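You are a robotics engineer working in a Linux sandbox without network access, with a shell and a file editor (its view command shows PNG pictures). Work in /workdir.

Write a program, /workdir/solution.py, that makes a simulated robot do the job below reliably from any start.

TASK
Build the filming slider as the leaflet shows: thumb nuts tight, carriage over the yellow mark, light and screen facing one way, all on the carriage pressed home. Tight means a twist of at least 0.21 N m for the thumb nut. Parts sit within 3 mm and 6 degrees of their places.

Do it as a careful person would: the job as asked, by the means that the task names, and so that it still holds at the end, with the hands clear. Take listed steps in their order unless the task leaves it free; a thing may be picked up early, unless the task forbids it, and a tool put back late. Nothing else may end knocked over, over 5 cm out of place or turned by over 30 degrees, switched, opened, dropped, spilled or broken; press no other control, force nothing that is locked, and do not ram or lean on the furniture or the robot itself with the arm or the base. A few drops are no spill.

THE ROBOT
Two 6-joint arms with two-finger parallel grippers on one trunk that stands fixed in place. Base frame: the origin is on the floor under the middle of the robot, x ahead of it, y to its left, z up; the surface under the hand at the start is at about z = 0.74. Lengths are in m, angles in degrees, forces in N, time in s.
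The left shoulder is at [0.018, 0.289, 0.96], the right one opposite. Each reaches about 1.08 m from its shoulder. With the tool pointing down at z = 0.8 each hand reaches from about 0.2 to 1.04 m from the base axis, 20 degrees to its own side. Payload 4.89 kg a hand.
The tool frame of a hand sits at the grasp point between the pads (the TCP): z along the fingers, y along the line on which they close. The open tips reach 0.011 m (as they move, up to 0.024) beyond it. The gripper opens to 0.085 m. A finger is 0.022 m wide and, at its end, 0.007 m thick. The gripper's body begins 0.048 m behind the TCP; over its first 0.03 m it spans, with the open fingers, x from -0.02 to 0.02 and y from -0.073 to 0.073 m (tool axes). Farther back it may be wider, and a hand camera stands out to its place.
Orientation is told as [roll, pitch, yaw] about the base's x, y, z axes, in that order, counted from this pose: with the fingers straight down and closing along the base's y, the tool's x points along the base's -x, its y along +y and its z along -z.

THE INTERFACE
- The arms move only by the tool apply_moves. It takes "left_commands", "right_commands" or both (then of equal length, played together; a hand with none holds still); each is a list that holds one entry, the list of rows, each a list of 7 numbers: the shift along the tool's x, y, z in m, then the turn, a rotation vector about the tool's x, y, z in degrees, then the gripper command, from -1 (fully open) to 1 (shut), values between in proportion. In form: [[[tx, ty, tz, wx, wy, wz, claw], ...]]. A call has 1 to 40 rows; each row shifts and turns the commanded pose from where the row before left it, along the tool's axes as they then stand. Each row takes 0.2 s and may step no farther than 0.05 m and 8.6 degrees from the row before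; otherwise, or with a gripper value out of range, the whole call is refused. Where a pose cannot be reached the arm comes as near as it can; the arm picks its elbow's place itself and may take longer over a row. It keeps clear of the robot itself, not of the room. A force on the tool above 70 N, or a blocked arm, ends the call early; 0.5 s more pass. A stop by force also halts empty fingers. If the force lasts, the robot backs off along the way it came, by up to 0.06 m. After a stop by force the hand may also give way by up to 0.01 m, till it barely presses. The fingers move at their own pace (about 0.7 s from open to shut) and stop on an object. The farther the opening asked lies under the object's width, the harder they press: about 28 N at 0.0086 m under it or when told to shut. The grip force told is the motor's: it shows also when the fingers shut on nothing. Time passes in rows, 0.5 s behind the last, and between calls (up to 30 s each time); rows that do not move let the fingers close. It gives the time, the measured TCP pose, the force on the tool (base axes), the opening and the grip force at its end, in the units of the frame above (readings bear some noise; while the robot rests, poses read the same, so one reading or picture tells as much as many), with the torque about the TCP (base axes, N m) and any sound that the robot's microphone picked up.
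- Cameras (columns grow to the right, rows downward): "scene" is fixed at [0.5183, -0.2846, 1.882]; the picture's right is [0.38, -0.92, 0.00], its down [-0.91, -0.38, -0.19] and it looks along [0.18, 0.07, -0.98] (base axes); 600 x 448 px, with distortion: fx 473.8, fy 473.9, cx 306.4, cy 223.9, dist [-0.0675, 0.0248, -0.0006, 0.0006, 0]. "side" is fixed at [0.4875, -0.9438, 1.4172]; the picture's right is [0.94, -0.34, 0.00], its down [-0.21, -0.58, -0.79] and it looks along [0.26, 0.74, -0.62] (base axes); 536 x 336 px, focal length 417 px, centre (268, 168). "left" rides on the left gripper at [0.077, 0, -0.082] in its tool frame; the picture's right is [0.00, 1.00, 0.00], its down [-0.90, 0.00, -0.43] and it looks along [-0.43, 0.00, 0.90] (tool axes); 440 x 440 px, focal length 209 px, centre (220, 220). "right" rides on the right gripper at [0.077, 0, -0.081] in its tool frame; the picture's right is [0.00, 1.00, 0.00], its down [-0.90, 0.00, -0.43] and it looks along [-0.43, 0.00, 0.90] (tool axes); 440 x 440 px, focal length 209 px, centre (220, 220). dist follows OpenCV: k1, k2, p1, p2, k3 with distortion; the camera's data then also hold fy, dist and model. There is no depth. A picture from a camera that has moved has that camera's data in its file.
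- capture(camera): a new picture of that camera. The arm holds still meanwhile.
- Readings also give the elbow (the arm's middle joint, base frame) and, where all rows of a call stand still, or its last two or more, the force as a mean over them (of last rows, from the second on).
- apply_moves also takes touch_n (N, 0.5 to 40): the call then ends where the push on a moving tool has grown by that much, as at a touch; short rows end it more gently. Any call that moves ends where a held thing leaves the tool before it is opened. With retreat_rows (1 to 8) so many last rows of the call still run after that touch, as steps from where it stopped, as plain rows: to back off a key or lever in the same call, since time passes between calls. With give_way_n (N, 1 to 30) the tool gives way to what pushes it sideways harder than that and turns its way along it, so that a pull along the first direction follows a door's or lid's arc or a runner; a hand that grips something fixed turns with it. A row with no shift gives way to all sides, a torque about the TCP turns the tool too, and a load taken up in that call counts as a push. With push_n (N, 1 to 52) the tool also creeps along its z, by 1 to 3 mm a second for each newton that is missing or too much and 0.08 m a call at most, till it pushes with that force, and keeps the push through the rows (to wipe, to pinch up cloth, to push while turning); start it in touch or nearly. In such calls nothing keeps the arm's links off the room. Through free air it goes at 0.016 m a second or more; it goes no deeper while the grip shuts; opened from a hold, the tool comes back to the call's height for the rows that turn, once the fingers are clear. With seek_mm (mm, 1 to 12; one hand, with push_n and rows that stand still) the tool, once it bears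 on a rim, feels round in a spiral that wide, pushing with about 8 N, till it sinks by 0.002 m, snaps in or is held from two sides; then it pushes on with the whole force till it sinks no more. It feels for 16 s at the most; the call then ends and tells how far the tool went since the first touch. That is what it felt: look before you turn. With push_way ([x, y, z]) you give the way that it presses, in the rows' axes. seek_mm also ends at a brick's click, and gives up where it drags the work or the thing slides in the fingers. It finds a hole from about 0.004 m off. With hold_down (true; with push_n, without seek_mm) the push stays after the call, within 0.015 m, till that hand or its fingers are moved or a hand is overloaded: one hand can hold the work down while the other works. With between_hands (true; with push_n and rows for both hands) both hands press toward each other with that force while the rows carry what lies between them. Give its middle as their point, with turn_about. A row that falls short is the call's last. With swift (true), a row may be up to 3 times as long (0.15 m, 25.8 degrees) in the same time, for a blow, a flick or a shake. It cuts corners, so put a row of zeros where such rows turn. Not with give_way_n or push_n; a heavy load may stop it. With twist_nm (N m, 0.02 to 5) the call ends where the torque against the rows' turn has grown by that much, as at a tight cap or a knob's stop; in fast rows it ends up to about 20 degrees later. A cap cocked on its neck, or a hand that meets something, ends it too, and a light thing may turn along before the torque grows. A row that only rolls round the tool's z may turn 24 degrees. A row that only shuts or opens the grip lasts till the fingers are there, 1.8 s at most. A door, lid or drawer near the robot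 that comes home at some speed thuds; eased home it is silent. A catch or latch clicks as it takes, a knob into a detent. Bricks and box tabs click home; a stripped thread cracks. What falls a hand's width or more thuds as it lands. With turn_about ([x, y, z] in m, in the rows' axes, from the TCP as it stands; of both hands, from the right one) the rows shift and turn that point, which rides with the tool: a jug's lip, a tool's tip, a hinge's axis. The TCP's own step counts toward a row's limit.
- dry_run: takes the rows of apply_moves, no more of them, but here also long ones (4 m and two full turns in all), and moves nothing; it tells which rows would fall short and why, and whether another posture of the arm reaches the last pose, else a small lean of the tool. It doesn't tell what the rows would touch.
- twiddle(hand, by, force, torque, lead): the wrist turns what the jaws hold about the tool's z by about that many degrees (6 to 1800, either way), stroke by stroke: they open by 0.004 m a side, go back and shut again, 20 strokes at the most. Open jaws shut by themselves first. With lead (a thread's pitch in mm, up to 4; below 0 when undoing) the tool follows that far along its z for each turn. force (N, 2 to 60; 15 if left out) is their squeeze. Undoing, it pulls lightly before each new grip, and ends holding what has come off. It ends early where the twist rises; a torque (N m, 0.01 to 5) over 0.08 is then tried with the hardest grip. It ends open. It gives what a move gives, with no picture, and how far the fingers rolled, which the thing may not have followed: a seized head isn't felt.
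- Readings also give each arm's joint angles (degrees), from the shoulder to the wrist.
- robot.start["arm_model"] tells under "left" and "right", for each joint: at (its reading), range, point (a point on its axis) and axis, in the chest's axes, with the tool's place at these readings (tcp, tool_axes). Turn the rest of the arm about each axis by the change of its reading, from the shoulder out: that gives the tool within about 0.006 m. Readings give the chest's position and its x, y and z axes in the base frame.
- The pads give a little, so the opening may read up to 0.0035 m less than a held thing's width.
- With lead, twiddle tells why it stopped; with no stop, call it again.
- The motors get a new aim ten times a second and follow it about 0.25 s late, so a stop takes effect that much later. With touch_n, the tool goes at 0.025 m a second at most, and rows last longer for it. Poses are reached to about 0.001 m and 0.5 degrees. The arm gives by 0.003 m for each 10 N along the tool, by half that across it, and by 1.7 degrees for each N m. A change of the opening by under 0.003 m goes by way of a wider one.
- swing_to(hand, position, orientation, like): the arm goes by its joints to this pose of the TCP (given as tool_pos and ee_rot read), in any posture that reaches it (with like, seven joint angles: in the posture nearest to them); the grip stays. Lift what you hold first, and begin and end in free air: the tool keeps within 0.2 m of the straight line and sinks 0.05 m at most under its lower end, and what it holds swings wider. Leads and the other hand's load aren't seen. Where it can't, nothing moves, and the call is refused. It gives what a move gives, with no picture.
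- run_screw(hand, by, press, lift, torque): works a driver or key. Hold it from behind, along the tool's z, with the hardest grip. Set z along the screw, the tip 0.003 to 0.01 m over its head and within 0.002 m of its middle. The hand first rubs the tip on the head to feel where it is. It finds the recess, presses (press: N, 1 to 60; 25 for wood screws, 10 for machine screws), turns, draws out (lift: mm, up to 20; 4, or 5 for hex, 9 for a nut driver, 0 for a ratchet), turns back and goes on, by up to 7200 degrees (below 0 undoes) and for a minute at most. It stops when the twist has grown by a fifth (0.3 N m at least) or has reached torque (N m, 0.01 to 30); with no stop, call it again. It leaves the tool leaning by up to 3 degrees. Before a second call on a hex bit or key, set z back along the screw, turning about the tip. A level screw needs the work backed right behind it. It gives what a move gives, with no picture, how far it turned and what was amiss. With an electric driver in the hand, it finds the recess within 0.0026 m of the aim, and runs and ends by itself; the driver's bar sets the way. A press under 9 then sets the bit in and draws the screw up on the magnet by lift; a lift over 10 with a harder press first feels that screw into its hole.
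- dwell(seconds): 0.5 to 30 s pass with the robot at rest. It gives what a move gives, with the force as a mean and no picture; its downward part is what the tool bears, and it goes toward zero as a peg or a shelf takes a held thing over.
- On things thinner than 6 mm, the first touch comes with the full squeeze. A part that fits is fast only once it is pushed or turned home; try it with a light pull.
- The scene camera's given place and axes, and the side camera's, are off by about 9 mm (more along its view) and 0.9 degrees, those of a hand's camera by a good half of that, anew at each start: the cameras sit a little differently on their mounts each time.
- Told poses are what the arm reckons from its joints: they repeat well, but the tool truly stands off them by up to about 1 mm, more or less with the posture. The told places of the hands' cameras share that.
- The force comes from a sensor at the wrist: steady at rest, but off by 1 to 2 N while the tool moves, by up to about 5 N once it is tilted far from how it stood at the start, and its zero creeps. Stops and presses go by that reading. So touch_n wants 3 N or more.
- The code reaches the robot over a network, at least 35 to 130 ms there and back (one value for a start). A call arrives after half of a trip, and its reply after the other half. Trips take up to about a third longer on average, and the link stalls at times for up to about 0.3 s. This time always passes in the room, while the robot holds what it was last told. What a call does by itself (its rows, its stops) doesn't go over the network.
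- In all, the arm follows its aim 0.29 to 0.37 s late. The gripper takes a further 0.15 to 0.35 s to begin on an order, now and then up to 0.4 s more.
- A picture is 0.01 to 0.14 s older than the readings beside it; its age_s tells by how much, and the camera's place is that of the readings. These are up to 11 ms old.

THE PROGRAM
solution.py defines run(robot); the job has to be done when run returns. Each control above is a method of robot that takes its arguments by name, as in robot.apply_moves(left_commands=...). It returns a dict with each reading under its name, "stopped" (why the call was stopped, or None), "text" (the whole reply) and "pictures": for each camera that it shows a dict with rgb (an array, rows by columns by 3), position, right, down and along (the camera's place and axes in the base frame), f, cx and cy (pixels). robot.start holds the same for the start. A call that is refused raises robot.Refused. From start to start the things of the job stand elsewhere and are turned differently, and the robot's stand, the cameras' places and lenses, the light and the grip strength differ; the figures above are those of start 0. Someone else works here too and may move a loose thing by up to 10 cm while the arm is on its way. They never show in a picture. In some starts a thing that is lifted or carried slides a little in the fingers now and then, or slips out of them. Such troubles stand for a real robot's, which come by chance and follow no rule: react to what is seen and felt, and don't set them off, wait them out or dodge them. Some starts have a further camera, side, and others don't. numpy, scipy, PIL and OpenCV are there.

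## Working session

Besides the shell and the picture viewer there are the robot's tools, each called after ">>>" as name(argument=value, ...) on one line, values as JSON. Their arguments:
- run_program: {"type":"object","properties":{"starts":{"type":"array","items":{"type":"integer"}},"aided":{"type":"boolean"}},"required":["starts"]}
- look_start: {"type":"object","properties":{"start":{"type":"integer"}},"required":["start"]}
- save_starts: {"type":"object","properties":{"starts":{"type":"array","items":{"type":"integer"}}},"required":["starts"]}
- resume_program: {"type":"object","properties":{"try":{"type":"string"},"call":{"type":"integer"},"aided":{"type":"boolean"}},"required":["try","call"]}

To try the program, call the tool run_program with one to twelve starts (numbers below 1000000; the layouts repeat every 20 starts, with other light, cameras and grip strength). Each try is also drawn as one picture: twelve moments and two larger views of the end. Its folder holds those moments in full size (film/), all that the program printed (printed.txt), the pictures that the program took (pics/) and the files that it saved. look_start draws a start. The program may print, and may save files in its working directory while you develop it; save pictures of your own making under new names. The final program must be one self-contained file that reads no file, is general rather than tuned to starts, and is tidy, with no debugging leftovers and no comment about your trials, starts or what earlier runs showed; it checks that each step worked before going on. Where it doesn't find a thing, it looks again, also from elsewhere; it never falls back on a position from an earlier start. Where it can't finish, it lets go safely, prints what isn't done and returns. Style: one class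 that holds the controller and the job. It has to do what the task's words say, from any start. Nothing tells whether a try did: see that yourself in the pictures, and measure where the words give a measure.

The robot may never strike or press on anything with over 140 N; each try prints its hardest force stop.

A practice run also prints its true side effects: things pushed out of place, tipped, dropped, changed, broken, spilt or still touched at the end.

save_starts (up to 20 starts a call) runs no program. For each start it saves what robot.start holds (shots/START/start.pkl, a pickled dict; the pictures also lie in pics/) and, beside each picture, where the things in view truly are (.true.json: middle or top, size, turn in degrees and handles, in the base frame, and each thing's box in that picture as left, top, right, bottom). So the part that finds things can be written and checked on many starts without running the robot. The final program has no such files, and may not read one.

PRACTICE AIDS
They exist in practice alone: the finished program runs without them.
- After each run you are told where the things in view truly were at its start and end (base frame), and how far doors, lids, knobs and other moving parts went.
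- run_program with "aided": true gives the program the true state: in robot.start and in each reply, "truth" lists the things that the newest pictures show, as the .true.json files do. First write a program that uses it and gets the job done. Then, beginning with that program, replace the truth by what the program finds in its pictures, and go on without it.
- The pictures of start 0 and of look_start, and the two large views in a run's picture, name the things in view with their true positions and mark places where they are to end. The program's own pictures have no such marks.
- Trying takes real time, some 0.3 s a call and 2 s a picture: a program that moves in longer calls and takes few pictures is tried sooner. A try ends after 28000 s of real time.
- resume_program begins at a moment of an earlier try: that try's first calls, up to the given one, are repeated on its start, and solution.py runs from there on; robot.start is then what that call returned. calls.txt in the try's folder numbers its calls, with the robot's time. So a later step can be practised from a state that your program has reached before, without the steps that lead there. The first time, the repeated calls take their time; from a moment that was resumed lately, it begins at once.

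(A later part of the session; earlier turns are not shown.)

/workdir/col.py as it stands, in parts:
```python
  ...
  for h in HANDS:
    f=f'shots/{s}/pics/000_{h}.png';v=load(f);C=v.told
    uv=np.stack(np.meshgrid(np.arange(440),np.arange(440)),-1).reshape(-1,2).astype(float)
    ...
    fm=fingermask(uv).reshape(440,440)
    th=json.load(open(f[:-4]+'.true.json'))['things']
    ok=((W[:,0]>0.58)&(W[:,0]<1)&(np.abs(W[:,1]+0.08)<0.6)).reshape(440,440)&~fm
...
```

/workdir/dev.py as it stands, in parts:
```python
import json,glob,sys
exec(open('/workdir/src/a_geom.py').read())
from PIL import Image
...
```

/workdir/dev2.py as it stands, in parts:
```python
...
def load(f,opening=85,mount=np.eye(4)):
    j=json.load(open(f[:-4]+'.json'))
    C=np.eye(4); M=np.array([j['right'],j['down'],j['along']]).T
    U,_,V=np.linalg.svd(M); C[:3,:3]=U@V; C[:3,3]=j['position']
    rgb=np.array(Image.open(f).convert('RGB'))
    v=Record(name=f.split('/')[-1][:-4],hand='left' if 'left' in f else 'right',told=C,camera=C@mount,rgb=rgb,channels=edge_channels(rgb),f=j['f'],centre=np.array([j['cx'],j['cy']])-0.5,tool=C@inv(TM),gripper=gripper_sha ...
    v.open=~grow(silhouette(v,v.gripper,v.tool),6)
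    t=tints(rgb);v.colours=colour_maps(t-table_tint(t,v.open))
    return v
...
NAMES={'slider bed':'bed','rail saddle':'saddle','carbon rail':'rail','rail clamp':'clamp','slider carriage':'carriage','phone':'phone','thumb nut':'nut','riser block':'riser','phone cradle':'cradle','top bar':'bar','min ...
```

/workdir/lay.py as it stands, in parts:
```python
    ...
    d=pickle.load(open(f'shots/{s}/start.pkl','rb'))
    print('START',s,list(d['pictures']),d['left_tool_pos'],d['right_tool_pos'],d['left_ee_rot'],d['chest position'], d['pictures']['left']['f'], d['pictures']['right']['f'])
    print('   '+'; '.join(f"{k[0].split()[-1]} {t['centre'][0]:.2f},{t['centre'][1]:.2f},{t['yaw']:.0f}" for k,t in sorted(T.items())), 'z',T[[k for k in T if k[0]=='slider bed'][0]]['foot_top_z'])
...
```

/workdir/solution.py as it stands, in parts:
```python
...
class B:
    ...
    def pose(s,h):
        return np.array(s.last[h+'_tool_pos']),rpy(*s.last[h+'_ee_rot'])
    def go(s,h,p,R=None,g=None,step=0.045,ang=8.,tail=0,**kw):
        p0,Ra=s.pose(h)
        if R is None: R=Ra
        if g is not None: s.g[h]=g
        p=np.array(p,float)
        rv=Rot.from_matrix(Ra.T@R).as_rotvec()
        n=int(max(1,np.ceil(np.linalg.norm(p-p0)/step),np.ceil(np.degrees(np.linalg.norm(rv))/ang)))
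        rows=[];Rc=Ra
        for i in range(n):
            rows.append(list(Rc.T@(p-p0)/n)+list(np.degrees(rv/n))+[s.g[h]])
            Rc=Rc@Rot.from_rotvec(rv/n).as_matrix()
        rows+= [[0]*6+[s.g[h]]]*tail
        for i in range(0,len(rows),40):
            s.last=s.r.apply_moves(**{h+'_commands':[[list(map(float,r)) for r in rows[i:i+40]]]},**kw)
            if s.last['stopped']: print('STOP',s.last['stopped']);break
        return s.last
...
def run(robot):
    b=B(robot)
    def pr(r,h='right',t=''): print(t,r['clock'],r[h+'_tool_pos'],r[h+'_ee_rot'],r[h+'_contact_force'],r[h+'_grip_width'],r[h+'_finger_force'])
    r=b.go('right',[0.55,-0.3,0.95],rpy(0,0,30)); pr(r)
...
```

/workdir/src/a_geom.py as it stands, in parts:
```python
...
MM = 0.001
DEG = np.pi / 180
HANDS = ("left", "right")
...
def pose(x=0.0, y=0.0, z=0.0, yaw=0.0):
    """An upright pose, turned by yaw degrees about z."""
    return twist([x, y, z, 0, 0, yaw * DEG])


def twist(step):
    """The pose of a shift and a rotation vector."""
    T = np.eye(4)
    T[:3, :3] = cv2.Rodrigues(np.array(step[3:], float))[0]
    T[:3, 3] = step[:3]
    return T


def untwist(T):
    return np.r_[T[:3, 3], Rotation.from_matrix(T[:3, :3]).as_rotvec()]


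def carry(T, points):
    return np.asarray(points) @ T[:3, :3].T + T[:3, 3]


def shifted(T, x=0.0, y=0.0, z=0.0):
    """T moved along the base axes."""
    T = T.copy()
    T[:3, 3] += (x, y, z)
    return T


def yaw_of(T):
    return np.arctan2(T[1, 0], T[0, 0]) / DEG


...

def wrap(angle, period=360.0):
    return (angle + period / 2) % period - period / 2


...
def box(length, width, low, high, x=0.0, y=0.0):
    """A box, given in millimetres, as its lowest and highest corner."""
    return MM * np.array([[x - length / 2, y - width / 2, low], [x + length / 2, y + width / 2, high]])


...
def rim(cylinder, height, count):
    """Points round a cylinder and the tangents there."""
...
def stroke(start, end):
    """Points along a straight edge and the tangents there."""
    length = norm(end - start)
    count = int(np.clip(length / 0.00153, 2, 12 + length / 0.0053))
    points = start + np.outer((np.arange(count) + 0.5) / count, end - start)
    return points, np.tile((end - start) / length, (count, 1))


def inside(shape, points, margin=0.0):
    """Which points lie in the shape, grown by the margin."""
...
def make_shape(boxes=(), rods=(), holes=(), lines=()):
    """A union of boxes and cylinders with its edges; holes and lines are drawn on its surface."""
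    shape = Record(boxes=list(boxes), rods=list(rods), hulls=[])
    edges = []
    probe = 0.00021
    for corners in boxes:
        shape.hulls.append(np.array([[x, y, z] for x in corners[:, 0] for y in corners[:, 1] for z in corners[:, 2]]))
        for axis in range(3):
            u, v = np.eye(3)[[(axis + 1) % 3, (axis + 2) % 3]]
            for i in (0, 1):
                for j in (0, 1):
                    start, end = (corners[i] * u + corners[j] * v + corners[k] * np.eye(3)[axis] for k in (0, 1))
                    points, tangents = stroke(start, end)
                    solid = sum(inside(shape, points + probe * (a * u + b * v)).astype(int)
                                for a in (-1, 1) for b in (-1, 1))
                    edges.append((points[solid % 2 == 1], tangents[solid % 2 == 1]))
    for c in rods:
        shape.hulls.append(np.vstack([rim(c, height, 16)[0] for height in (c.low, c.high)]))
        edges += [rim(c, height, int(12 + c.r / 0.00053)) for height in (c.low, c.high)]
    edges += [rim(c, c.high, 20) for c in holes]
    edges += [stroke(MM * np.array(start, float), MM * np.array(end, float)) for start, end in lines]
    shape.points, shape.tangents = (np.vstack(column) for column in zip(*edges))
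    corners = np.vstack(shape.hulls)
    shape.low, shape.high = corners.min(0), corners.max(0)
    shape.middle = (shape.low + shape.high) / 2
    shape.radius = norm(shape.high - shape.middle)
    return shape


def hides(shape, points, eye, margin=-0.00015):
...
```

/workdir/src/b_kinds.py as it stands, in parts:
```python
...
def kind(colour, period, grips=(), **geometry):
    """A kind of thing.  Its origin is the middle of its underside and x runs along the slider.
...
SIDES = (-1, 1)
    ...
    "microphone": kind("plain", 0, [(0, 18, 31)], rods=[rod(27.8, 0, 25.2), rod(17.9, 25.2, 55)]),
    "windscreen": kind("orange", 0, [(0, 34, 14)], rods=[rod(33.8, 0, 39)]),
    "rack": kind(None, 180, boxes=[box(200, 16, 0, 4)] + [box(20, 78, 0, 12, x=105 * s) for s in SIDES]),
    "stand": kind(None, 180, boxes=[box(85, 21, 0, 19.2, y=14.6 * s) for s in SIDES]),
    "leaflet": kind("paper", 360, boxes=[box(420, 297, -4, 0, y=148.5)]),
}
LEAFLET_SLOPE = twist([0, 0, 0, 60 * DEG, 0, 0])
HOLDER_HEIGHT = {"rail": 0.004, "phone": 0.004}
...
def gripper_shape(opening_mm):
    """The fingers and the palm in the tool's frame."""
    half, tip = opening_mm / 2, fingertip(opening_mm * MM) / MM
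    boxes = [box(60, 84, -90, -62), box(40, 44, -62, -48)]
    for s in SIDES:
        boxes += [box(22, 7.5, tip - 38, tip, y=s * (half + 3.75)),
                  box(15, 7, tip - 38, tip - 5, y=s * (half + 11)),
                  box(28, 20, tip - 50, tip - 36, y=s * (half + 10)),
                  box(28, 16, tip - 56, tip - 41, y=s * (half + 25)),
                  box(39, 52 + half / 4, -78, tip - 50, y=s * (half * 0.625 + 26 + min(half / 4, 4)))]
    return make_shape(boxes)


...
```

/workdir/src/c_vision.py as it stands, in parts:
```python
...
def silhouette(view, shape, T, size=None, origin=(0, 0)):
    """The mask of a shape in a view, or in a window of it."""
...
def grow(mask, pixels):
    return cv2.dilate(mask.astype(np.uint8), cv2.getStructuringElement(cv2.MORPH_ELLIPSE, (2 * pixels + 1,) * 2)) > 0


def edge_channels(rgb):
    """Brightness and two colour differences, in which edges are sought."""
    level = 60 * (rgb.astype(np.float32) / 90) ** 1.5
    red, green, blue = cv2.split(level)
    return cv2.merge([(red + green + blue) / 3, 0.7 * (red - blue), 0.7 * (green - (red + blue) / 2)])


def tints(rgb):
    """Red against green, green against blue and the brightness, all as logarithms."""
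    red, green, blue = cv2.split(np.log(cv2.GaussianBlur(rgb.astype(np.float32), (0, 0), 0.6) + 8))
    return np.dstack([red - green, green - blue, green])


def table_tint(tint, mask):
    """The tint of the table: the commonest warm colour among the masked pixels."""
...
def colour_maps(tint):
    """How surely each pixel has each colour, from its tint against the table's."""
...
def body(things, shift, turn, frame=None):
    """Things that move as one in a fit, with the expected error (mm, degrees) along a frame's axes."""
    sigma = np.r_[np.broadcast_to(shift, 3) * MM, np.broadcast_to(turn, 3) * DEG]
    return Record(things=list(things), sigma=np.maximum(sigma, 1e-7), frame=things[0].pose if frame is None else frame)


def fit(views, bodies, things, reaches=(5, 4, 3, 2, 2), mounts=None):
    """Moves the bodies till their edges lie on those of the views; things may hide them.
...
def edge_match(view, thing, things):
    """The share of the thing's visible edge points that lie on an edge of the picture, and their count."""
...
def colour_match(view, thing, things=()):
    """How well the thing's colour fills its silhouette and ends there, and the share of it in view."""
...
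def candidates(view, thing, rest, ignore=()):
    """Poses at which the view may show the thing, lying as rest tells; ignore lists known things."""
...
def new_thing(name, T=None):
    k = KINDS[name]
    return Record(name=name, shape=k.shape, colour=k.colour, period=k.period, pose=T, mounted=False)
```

View /workdir/v/a.png

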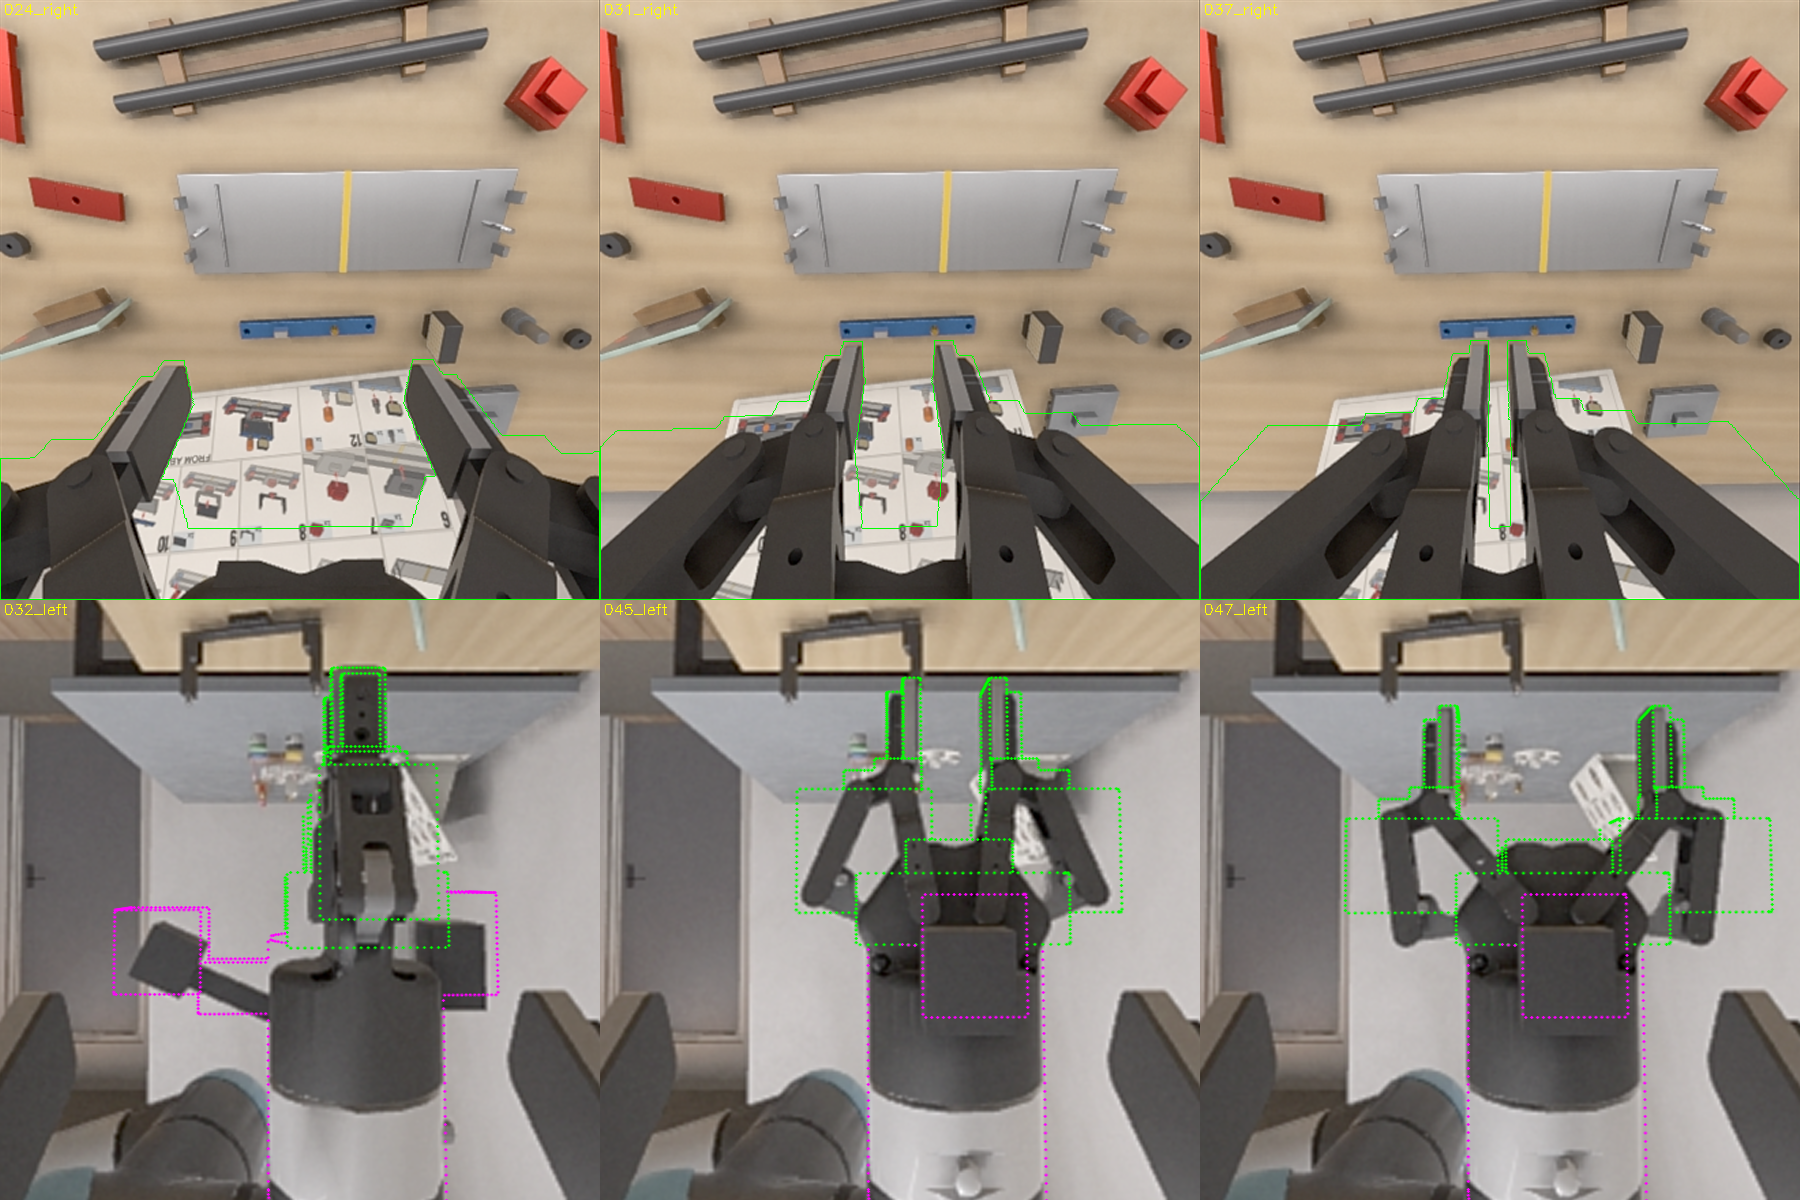

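```bash
cd /workdir; python3 - <<'E'
s=open('src/b_kinds.py').read()
a=s.index('    boxes = [box(60, 84');
s=s[:a]+'''    boxes = [box(44, 76, -92, -64), box(36, 40, -64, -51)]
    for near, far, width, low, high in ((half, half + 7.5, 22, tip - 38, tip),
                                        (half + 7.5, half + 14, 15, tip - 38, tip - 6),
                                        (half, half + 18, 28, tip - 50, tip - 36),
                                        (half + 18, half + 30, 28, tip - 56, tip - 41),
                                        (0.7 * half + 2, 0.65 * half + 46, 39, -60, tip - 50),
                                        (0.3 * half + 4, 0.27 * half + 62, 39, -92, -60)):
        boxes += [box(width, far - near, low, high, y=s * (near + far) / 2) for s in SIDES]
    return make_shape(boxes)


HAND_BODY = make_shape([box(32, 26, -113, -81, x=82), box(26, 32, -118, -81, x=-41), box(36, 12, -122, -102, x=50)],
                       [rod(76, -200, -92)])
'''
open('src/b_kinds.py','w').write(s)
E
cat > t2.py <<'E'
from dev2 import *
res={}
t0=time.time()
for s in range(20):
  for h in HANDS:
    f=f'shots/{s}/pics/000_{h}.png';v=load(f)
    th=json.load(open(f[:-4]+'.true.json'))['things']
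    for n in NAMES.values():
        t=new_thing(n);rest=pose(z=0.74+HOLDER_HEIGHT.get(n,0));tr=[a for a in th if NAMES[a['name']]==n]
        got=set()
        for sc,T in candidates(v,t,rest):
            t.pose=T;fit([v],[body([t],(5,5,0),(0,0,6 if t.period else 0))],[t],(4,3,2,2))
            cm,share=colour_match(v,t);em,cnt=edge_match(v,t,[t])
            ok=[i for i,a in enumerate(tr) if norm(t.pose[:2,3]-a['centre'][:2])<0.02 and (not t.period or abs(wrap(yaw_of(t.pose)-a['yaw'],180))<6)]
            got|=set(ok)
            if share>0.6: res.setdefault(n,[]).append((bool(ok),cm,em,share,s,h))
        for i,a in enumerate(tr):
            t.pose=pose(*a['centre'][:2],rest[2,3],a['yaw'])
            if i not in got and colour_match(v,t)[1]>0.85: print('missed',s,h,n,np.round(colour_match(v,t),2),a['box'])
print(time.time()-t0)
for n,r in res.items():
    g=np.array([x[1]*x[2] for x in r if x[0]]);b=np.array([x[1]*x[2] for x in r if not x[0]]+[0])
    print(n,len(g),len(b)-1,'good',np.round(np.percentile(g,[0,10,50]),2),'bad',np.round(np.sort(b)[::-1][:5],2),'cm',np.round(np.percentile([x[1] for x in r if x[0]],[0,50]),2),'em',np.round(np.percentile([x[2] for x in r if x[0]],[0,50]),2))
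E
python3 t2.py
```

```text
missed 0 left rail [0.6 1. ] [17, 216, 190, 236]
missed 0 left light [0.75 1.  ] [187, 311, 212, 338]
missed 1 left carriage [0.77 1.  ] [336, 212, 405, 265]
missed 3 left riser [0.62 1.  ] [254, 219, 277, 244]
missed 4 left rail [0.76 1.  ] [48, 82, 247, 124]
missed 4 left carriage [0.85 1.  ] [271, 147, 334, 200]
missed 6 left rail [0.72 1.  ] [19, 130, 218, 157]
missed 6 left light [0.53 1.  ] [229, 254, 245, 286]
missed 6 right rail [0.58 1.  ] [223, 154, 397, 176]
missed 8 left rail [0.7 1. ] [15, 100, 217, 126]
missed 9 right phone [0.58 1.  ] [154, 248, 227, 271]
missed 10 left rail [0.85 0.87] [0, 126, 169, 149]
missed 11 left rail [0.55 0.97] [0, 173, 189, 212]
missed 11 right rail [0.61 0.94] [243, 234, 397, 260]
missed 11 right riser [0.43 1.  ] [407, 280, 432, 305]
missed 14 left rail [0.49 0.91] [0, 123, 182, 155]
missed 14 left carriage [0.73 1.  ] [220, 255, 265, 294]
missed 15 left rail [0.49 1.  ] [24, 151, 208, 169]
missed 16 left rail [0.16 1.  ] [28, 115, 227, 137]
missed 16 left light [0.73 0.95] [264, 283, 291, 313]
missed 17 left saddle [0.6 1. ] [324, 203, 385, 240]
missed 17 left rail [0.8  0.92] [0, 159, 211, 171]
missed 17 right rail [-0.07  1.  ] [250, 174, 434, 186]
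missed 17 right light [0.27 1.  ] [386, 258, 427, 284]
missed 18 left rail [0.76 1.  ] [74, 156, 257, 181]
missed 18 right light [0.38 1.  ] [404, 282, 440, 313]
missed 19 left saddle [0.61 1.  ] [262, 207, 309, 231]
missed 19 left rail [0.65 1.  ] [37, 112, 231, 154]
133.65880870819092
saddle 35 19 good [0.28 0.45 0.64] bad [0.43 0.23 0.22 0.2  0.2 ] cm [0.56 0.75] em [0.43 0.85]
rail 53 34 good [0.32 0.61 0.69] bad [0.68 0.67 0.6  0.55 0.53] cm [0.58 0.78] em [0.47 0.9 ]
clamp 42 20 good [0.59 0.63 0.77] bad [0.34 0.23 0.22 0.22 0.22] cm [0.75 0.87] em [0.65 0.91]
carriage 17 182 good [0.53 0.62 0.8 ] bad [0.52 0.5  0.47 0.47 0.46] cm [0.88 0.92] em [0.59 0.87]
phone 23 238 good [0.44 0.46 0.6 ] bad [0.67 0.66 0.64 0.63 0.63] cm [0.58 0.79] em [0.59 0.81]
nut 51 280 good [0.4  0.55 0.66] bad [0.53 0.47 0.46 0.46 0.46] cm [0.52 0.74] em [0.67 0.88]
riser 18 45 good [0.48 0.55 0.69] bad [0.43 0.39 0.35 0.3  0.29] cm [0.75 0.83] em [0.64 0.83]
cradle 18 64 good [0.39 0.47 0.57] bad [0.36 0.29 0.28 0.27 0.27] cm [0.72 0.82] em [0.5 0.7]
bar 20 32 good [0.22 0.27 0.39] bad [0.22 0.21 0.19 0.18 0.17] cm [0.51 0.6 ] em [0.43 0.66]
light 19 311 good [0.34 0.39 0.58] bad [0.52 0.48 0.47 0.47 0.46] cm [0.47 0.7 ] em [0.71 0.86]
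microphone 19 224 good [0.29 0.5  0.58] bad [0.51 0.5  0.49 0.41 0.4 ] cm [0.48 0.66] em [0.6  0.88]
bed 28 28 good [0.31 0.46 0.67] bad [0.42 0.37 0.31 0.28 0.28] cm [0.83 0.91] em [0.34 0.74]
```

```bash
cd /workdir; python3 - <<'E'
s=open('src/b_kinds.py').read()
s=s.replace('''    "leaflet": kind("paper", 360, boxes=[box(420, 297, -4, 0, y=148.5)]),
''','''    "leaflet": kind("paper", 360, boxes=[box(420, 297, -4, 0, y=148.5)]),
    "prop": kind(None, 360, boxes=[box(420, 170 - 25 * k, 0, 43 * k, y=85 + 12.5 * k) for k in range(1, 7)]),
''')
s=s.replace('''    shape.radius = norm(shape.high - shape.middle)''','''XX''')
open('src/b_kinds.py','w').write(s)
s=open('src/a_geom.py').read()
s=s.replace('''    shape.radius = norm(shape.high - shape.middle)
''','''    shape.radius = norm(shape.high - shape.middle)
    flanks = [stroke(*ends)[0] for c in rods for ends in zip(rim(c, c.low, 8)[0], rim(c, c.high, 8)[0])]
    shape.probes = np.vstack([shape.points[::3], corners] + [points[::2] for points in flanks])
''')
s+='''

def touching(shape, T, other, other_T, margin):
    """Whether two shapes come within the margin of each other."""
    for a, b, relative in ((shape, other, inv(other_T) @ T), (other, shape, inv(T) @ other_T)):
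        middle = carry(relative, a.middle)
        if norm(middle - np.clip(middle, b.low, b.high)) > a.radius + 2 * margin:
            return False
        points = carry(relative, a.probes)
        points = points[((points > b.low - margin) & (points < b.high + margin)).all(1)]
        if len(points) and inside(b, points, margin).any():
            return True
    return False
'''
s=s.replace('''def wrap(angle''','''def hand_pose(position, yaw=0.0, lean=0.0):
    """A tool pose with the fingers down, leaning by degrees away from the camera's side."""
    return pose(*position, yaw) @ twist([0, 0, 0, 0, (180 - lean) * DEG, 0])


def hand_angles(T):
    """The yaw and the lean of a tool pose."""
    return np.arctan2(-T[0, 1], T[1, 1]) / DEG, np.arctan2(-T[2, 0], -T[2, 2]) / DEG


def wrap(angle''')
open('src/a_geom.py','w').write(s)
E
cat > src/d_class.py <<'E'


# ------------------------------------------------------------------------------------ the job

SIDE = {"left": 1, "right": -1}
FULL_OPENING = 0.085
KIT = ("rail", "rail", "cradle", "phone", "carriage", "bar", "saddle", "saddle", "clamp", "clamp", "riser",
       "windscreen", "light", "microphone", "nut", "nut")


class Trouble(Exception):
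    """A step did not work."""


class SliderBuilder:
    """Drives the two arms and builds the slider."""

    def __init__(self, robot):
        self.robot = robot
        self.state = robot.start
        self.arms = {hand: self.measure_arm(robot.start, hand) for hand in HANDS}
        self.claw = {hand: -1.0 for hand in HANDS}
        self.mounts = {hand: np.eye(4) for hand in HANDS}
        self.tint = {hand: None for hand in HANDS}
        self.held = {hand: None for hand in HANDS}
        self.table = 0.74
        self.things = []
        self.bed = None

    # ---- readings and plain moves

    def act(self, control, **arguments):
        """Uses one of the robot's controls and lets held things follow their hands."""
        self.state = getattr(self.robot, control)(**arguments)
        for hand, held in self.held.items():
            if held:
                held.thing.pose = self.tool(hand) @ held.seat
        return self.state

    def tool(self, hand):
        T = np.eye(4)
        T[:3, :3] = Rotation.from_euler("xyz", self.state[hand + "_ee_rot"], degrees=True).as_matrix() * (-1, 1, -1)
        T[:3, 3] = self.state[hand + "_tool_pos"]
        return T

    def opening(self, hand):
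        return float(np.clip(self.state[hand + "_grip_width"], 0, FULL_OPENING))

    def rows(self, hand, poses, step):
        """Rows that lead from the present pose through the given ones."""
        rows, here = [], self.tool(hand)
        for goal in poses:
            turn = untwist(inv(here) @ goal)[3:]
            shift = goal[:3, 3] - here[:3, 3]
            count = int(max(1, np.ceil(norm(shift) / step), np.ceil(norm(turn) / (8.5 * DEG))))
            for k in range(count):
                axes = here[:3, :3] @ twist(np.r_[0, 0, 0, turn * k / count])[:3, :3]
                rows.append([*map(float, np.r_[shift @ axes, turn / DEG] / count), self.claw[hand]])
            here = goal
        return rows

    def still(self, hand, count):
        return [[0.0] * 6 + [self.claw[hand]]] * count

    def play(self, hand, rows, **options):
        """Runs rows and tells why they were stopped, if they were."""
        for first in range(0, len(rows), 40):
            if self.act("apply_moves", **{hand + "_commands": [rows[first:first + 40]]}, **options)["stopped"]:
                break
        return self.state["stopped"]

    def move(self, hand, *poses, step=0.03, rest=0, **options):
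        return self.play(hand, self.rows(hand, poses, step) + self.still(hand, rest), **options)

    def set_opening(self, hand, opening):
        self.claw[hand] = float(np.clip(1 - 2 * opening / FULL_OPENING, -1, 1))

    def grip(self, hand, opening):
        """Brings the fingers to an opening, or as far as they get."""
        self.set_opening(hand, opening)
        self.play(hand, self.still(hand, 2))

    # ---- reach and room

    @staticmethod
    def measure_arm(start, hand):
        """The shoulder's place and the links' lengths, from the arm's model."""
        model = start["arm_model"][hand]
        base, _, _, elbow, wrist, hinge, flange = np.array(model["point"])
        across = np.array(model["axis"][1])
        centre = flange + np.dot(hinge - flange, model["axis"][6]) * np.array(model["axis"][6])

        def length(link):
            return norm(link - across * (link @ across))

        return Record(shoulder=base + start["chest position"], upper=length(elbow - base), fore=length(wrist - elbow),
                      offset=abs((hinge - base) @ across), wrist=norm(centre - hinge),
                      hand=norm(centre - model["tcp"]))

    def posture(self, hand, T):
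        """For a tool pose: the reach left, the last joint's angle, and points along wrist and forearm."""
        arm = self.arms[hand]
        centre = T[:3, 3] - arm.hand * T[:3, 2]
        out = centre - arm.shoulder
        heading = np.arctan2(out[1], out[0]) + SIDE[hand] * np.arcsin(min(arm.offset / norm(out[:2]), 1))
        across = np.array([-np.sin(heading), np.cos(heading), 0])
        ahead = np.cross(T[:3, 2], across)
        ahead /= norm(ahead)
        hinge = centre - arm.wrist * ahead
        wrist = hinge + SIDE[hand] * arm.offset * across
        span = norm(wrist - arm.shoulder)
        along = (wrist - arm.shoulder) / span
        part = (span ** 2 + arm.upper ** 2 - arm.fore ** 2) / (2 * span)
        elbow = arm.shoulder + part * along + np.sqrt(max(arm.upper ** 2 - part ** 2, 0)) * np.cross(along, across)
        roll = np.arccos(np.clip(-T[:3, 0] @ ahead, -1, 1)) / DEG
        links = np.vstack([np.linspace(centre, hinge, 3), np.linspace(hinge, wrist, 3), np.linspace(wrist, elbow, 7)])
        return Record(spare=arm.upper + arm.fore - span, roll=roll, links=links, heading=heading / DEG)

    def reaches(self, hand, T, spare=0.008):
        posture = self.posture(hand, T)
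        return posture.spare > spare and posture.roll < 155

    def drawn_in(self, hand, T):
        """T, brought toward the shoulder till the arm reaches it."""
        inward = (self.arms[hand].shoulder - T[:3, 3])[:2]
        for _ in range(80):
            if self.posture(hand, T).spare > 0.008:
                break
            T = shifted(T, *(0.005 * inward / norm(inward)))
        return T

    def clear(self, hand, T, opening, margin, skip=(), load=None):
        """Whether hand, wrist and load keep the margin from all known things but those to skip."""
        links = self.posture(hand, T).links
        bodies = [(gripper_shape(2 * int(np.ceil(opening / 0.002))), T), (HAND_BODY, T)]
        if load:
            bodies.append((load.thing.shape, T @ load.seat))
        for thing in self.things:
            if any(thing is other for other in skip) or (load and thing is load.thing):
                continue
            room = margin + (0.008 if thing.name in ("leaflet", "prop") else 0)
            if any(touching(shape, at, thing.shape, thing.pose, room) for shape, at in bodies):
                return False
            local = carry(inv(thing.pose), links)
            if norm(local - np.clip(local, thing.shape.low, thing.shape.high), axis=1).min() < 0.062 + room:
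                return False
        return True

    def crossing(self, hand, start, goal):
        """Poses between two, turning the wrist the way that its joint allows."""
        ends = []
        for T in (start, goal):
            yaw, lean = hand_angles(T)
            heading = self.posture(hand, T).heading
            ends.append(np.r_[T[:3, 3], heading + wrap(yaw - heading), lean])
        change = ends[1] - ends[0]
        count = int(np.ceil(max(norm(change[:3]) / 0.02, norm(change[3:]) / 4.1, 0.1)))
        return [hand_pose(q[:3], *q[3:]) for q in np.linspace(*ends, count + 1)]

    def route(self, hand, goal):
        """Three clear legs to the goal: up, across and down."""
        start, load = self.tool(hand), self.held[hand]
        opening = max(self.opening(hand), FULL_OPENING * (1 - self.claw[hand]) / 2)
        lowest = max(start[2, 3], goal[2, 3])
        for margin in (0.022, 0.008):
            for height in lowest + np.arange(0, 0.32, 0.02):
                up, over = (self.drawn_in(hand, shifted(T, z=height - T[2, 3])) for T in (start, goal))
                legs = [self.crossing(hand, *ends) for ends in ((start, up), (up, over), (over, goal))]
                if all(self.clear(hand, T, opening, room, load=load)
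                       for leg, room in zip((legs[1], legs[0][2:], legs[2][:-1]), (margin, 0, 0)) for T in leg):
                    return legs
        raise Trouble("no clear way for the %s hand" % hand)

    def travel(self, hand, goal):
        """Takes a hand through free air to a pose, with the other one out of its way."""
        other = HANDS[hand == "left"]
        if norm(self.tool(other)[:3, 3] - self.home(other)[:3, 3]) > 0.03:
            self.fly(other, self.home(other))
        self.fly(hand, goal)

    def home(self, hand):
        return hand_pose([0.42, 0.66 * SIDE[hand], self.table + 0.3])

    def fly(self, hand, goal):
        poses = []
        for leg in self.route(hand, goal):
            if norm(untwist(inv(leg[0]) @ leg[-1])) > 0.002:
                poses += leg[2:-1:2] + [leg[-1]] * 2
        stop = self.move(hand, *poses, goal, step=0.045)
        if stop:
            raise Trouble("the %s arm was stopped on its way: %s" % (hand, stop))
        error = untwist(inv(self.tool(hand)) @ goal)
        if norm(error[:3]) > 0.01 or norm(error[3:]) > 3 * DEG:
            raise Trouble("the %s arm did not get there" % hand)

    # ---- looking

    def look(self, hand):
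        """A picture from a hand's camera, with all that is needed to measure in it."""
        picture = self.robot.capture(camera=hand)["pictures"][hand]
        told = np.eye(4)
        told[:3, :3] = Rotation.from_matrix(np.array([picture[k] for k in ("right", "down", "along")]).T).as_matrix()
        told[:3, 3] = picture["position"]
        rgb = np.asarray(picture["rgb"])
        view = Record(hand=hand, told=told, camera=told @ self.mounts[hand], rgb=rgb, channels=edge_channels(rgb),
                      f=picture["f"], centre=np.array([picture["cx"], picture["cy"]]) - 0.5,
                      tool=self.tool(hand), gripper=gripper_shape(round(self.opening(hand) / MM)))
        view.open = ~grow(silhouette(view, view.gripper, view.tool), 6)
        tint = tints(rgb)
        table = table_tint(tint, view.open)
        if table is not None:
            self.tint[hand] = table
        if self.tint[hand] is None:
            raise Trouble("the %s camera does not show the table" % hand)
        view.colours = colour_maps(tint - self.tint[hand])
        return view

    def viewpoint(self, hand, target, distance, yaw, lean=0):
        """A pose that the hand can take to see a point from about that distance and side."""
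        for further in (0, 0.04, 0.08, 0.14):
            for turn, more in ((0, 0), (0, 12), (0, 24), (0.5, 12), (0.5, 24), (1, 24), (1, 36), (1, 48)):
                heading = self.posture(hand, hand_pose(target)).heading
                T = hand_pose([0, 0, 0], yaw + turn * wrap(heading - yaw), lean + more)
                T = shifted(T, *(target - carry(T, np.array([0.077, 0, -0.082]) + (distance + further) * SIGHT)))
                if self.reaches(hand, T) and self.clear(hand, T, FULL_OPENING, 0.022):
                    return T
        raise Trouble("the %s hand cannot look there" % hand)

    def look_at(self, hand, target, distance, yaw, lean=0):
        self.set_opening(hand, FULL_OPENING)
        self.travel(hand, self.viewpoint(hand, np.asarray(target), distance, yaw, lean))
        return self.look(hand)

    def rating(self, views, thing):
        """How well the views that show the thing's place bear it out."""
        total = weight = 0
        for view in views:
            colour, share = colour_match(view, thing, self.things)
            if share > 0.4:
                total += share * max(colour, 0) * edge_match(view, thing, self.things)[0]
                weight += share
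        return total / (weight + 0.3)

    def settle(self, views, thing, reaches=(5, 4, 3, 2, 2)):
        """Fits a thing that lies on a level surface."""
        frame = pose(*thing.pose[:3, 3])
        fit(views, [body([thing], (5, 5, 0), (0, 0, 6 if thing.period else 0), frame)], self.things, reaches)

    def recognise(self, views, thing, rests=None):
        """Looks for a thing anywhere in the views, puts it at its best pose and gives its rating."""
        rests = rests or [pose(z=self.table + HOLDER_HEIGHT.get(thing.name, 0))]
        others = [other for other in self.things if other is not thing]
        found = [pair for view in views for rest in rests for pair in candidates(view, thing, rest, others)]
        best, tried = (0.0, thing.pose), []
        for _, T in sorted(found, key=lambda pair: -pair[0]):
            apart = [untwist(inv(earlier) @ T) for earlier in tried]
            if len(tried) >= 8 or any(norm(d[:3]) < 0.006 and norm(d[3:]) < 10 * DEG for d in apart):
                continue
            tried.append(T)
            for flip in (0, 180) if thing.period == 360 else (0,):
                middle = pose(*carry(T, thing.shape.middle))
                thing.pose = middle @ pose(yaw=flip) @ inv(middle) @ T
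                self.settle(views, thing)
                best = max(best, (self.rating(views, thing), thing.pose), key=lambda pair: pair[0])
        thing.pose = best[1]
        return best[0]

    def survey(self):
        """Finds the bed, calibrates both cameras on it, and finds the leaflet and the parts."""
        views = []
        for hand in HANDS:
            self.fly(hand, hand_pose([0.62, 0.24 * SIDE[hand] - 0.07, self.table + 0.33]))
        views += [self.look(hand) for hand in HANDS]
        self.bed = new_thing("bed")
        ratings = [(self.recognise([view], self.bed), self.bed.pose) for view in views]
        score, self.bed.pose = max(ratings, key=lambda pair: pair[0])
        print("bed", [r[0] for r in ratings], self.bed.pose[:3, 3], yaw_of(self.bed.pose))
        if yaw_of(self.bed.pose) > 0:
            self.bed.pose = self.bed.pose @ pose(yaw=180)
        self.things.append(self.bed)
        middle = self.bed.pose[:3, 3]
        for hand in HANDS:
            s = SIDE[hand]
            end = carry(self.bed.pose, [-0.13 * s, 0, 0.012])
            for target, distance, yaw, lean in ((middle + (-0.08, 0.33 * s, 0), 0.33, 40 * s, 0),
                                                (middle + (0.14, 0.3 * s, 0), 0.37, -20 * s, 0),
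                                                (middle + (0.1, 0.05 * s, 0), 0.42, -10 * s, 12),
                                                (end, 0.25, -90 * s, 0), (end, 0.24, 0, 20), (end, 0.22, 90 * s, 0)):
                views.append(self.look_at(hand, target, distance, yaw, lean))
        self.views = views
E
python3 - <<'E'
s=open('/workdir/src/b_kinds.py').read()
s+='SIGHT = np.array([-0.37, 0, 0.93])\n'
open('/workdir/src/b_kinds.py','w').write(s)
E
cat > src/z_dev1.py <<'E'


def run(robot):
    import pickle
    b=SliderBuilder(robot)
    try: b.survey()
    finally:
        pickle.dump((b.bed.pose,[dict(hand=v.hand,told=v.told,rgb=v.rgb,tool=v.tool,f=v.f,centre=v.centre) for v in b.views]),open('survey.pkl','wb'))
E
cat src/a_geom.py src/b_kinds.py src/c_vision.py src/d_class.py src/z_dev1.py > solution.py; python3 - <<'E'
import pickle,sys
sys.path.insert(0,'/workdir')
from solution import *
class R: start=pickle.load(open('/workdir/shots/0/start.pkl','rb'))
b=SliderBuilder(R)
print(b.arms)
for h in HANDS:
    p=b.posture(h,b.tool(h));print(p.spare,p.roll,p.heading,p.links[[0,2,5,-1]])
print(hand_pose([0,0,0],30,20),hand_angles(hand_pose([0,0,0],130,20)))
E
```

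```text
{'left': namespace(shoulder=array([0.06  , 0.4199, 0.96  ]), upper=np.float64(0.4249592532785349), fore=np.float64(0.3920286465768743), offset=np.float64(0.13404864), wrist=np.float64(0.10004469537468186), hand=np.float64(0.24208204484333587)), 'right': namespace(shoulder=array([ 0.06  , -0.4201,  0.96  ]), upper=np.float64(0.42504211022445704), fore=np.float64(0.39197812392430476), offset=np.float64(0.13400844), wrist=np.float64(0.09990801770981048), hand=np.float64(0.24203162512460097))}
0.25610096926149717 17.653921079072827 -17.653921079072838 [[0.5468     0.1243     1.29008204]
 [0.45146684 0.15464024 1.29008204]
 [0.49211934 0.28237595 1.29008204]
 [0.12826188 0.39817533 1.37887793]]
0.34381383599272514 16.716925866791208 -16.716925866791208 [[ 0.5412     -0.4247      1.26443163]
 [ 0.44551434 -0.39596211  1.26443163]
 [ 0.40696769 -0.52430703  1.26443163]
 [ 0.04972696 -0.41701463  1.38490674]]
[[-0.81379768 -0.5         0.29619813  0.        ]
 [-0.46984631  0.8660254   0.17101007  0.        ]
 [-0.34202014  0.         -0.93969262  0.        ]
 [ 0.          0.          0.          1.        ]] (np.float64(130.0), np.float64(20.00000000000001))
```

```bash
cd /workdir; ls src; tail -12 solution.py
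```

```text
a_geom.py
b_kinds.py
c_vision.py
d_class.py
z_dev1.py
                                                (middle + (0.1, 0.05 * s, 0), 0.42, -10 * s, 12),
                                                (end, 0.25, -90 * s, 0), (end, 0.24, 0, 20), (end, 0.22, 90 * s, 0)):
                views.append(self.look_at(hand, target, distance, yaw, lean))
        self.views = views


def run(robot):
    import pickle
    b=SliderBuilder(robot)
    try: b.survey()
    finally:
        pickle.dump((b.bed.pose,[dict(hand=v.hand,told=v.told,rgb=v.rgb,tool=v.tool,f=v.f,centre=v.centre) for v in b.views]),open('survey.pkl','wb'))
```

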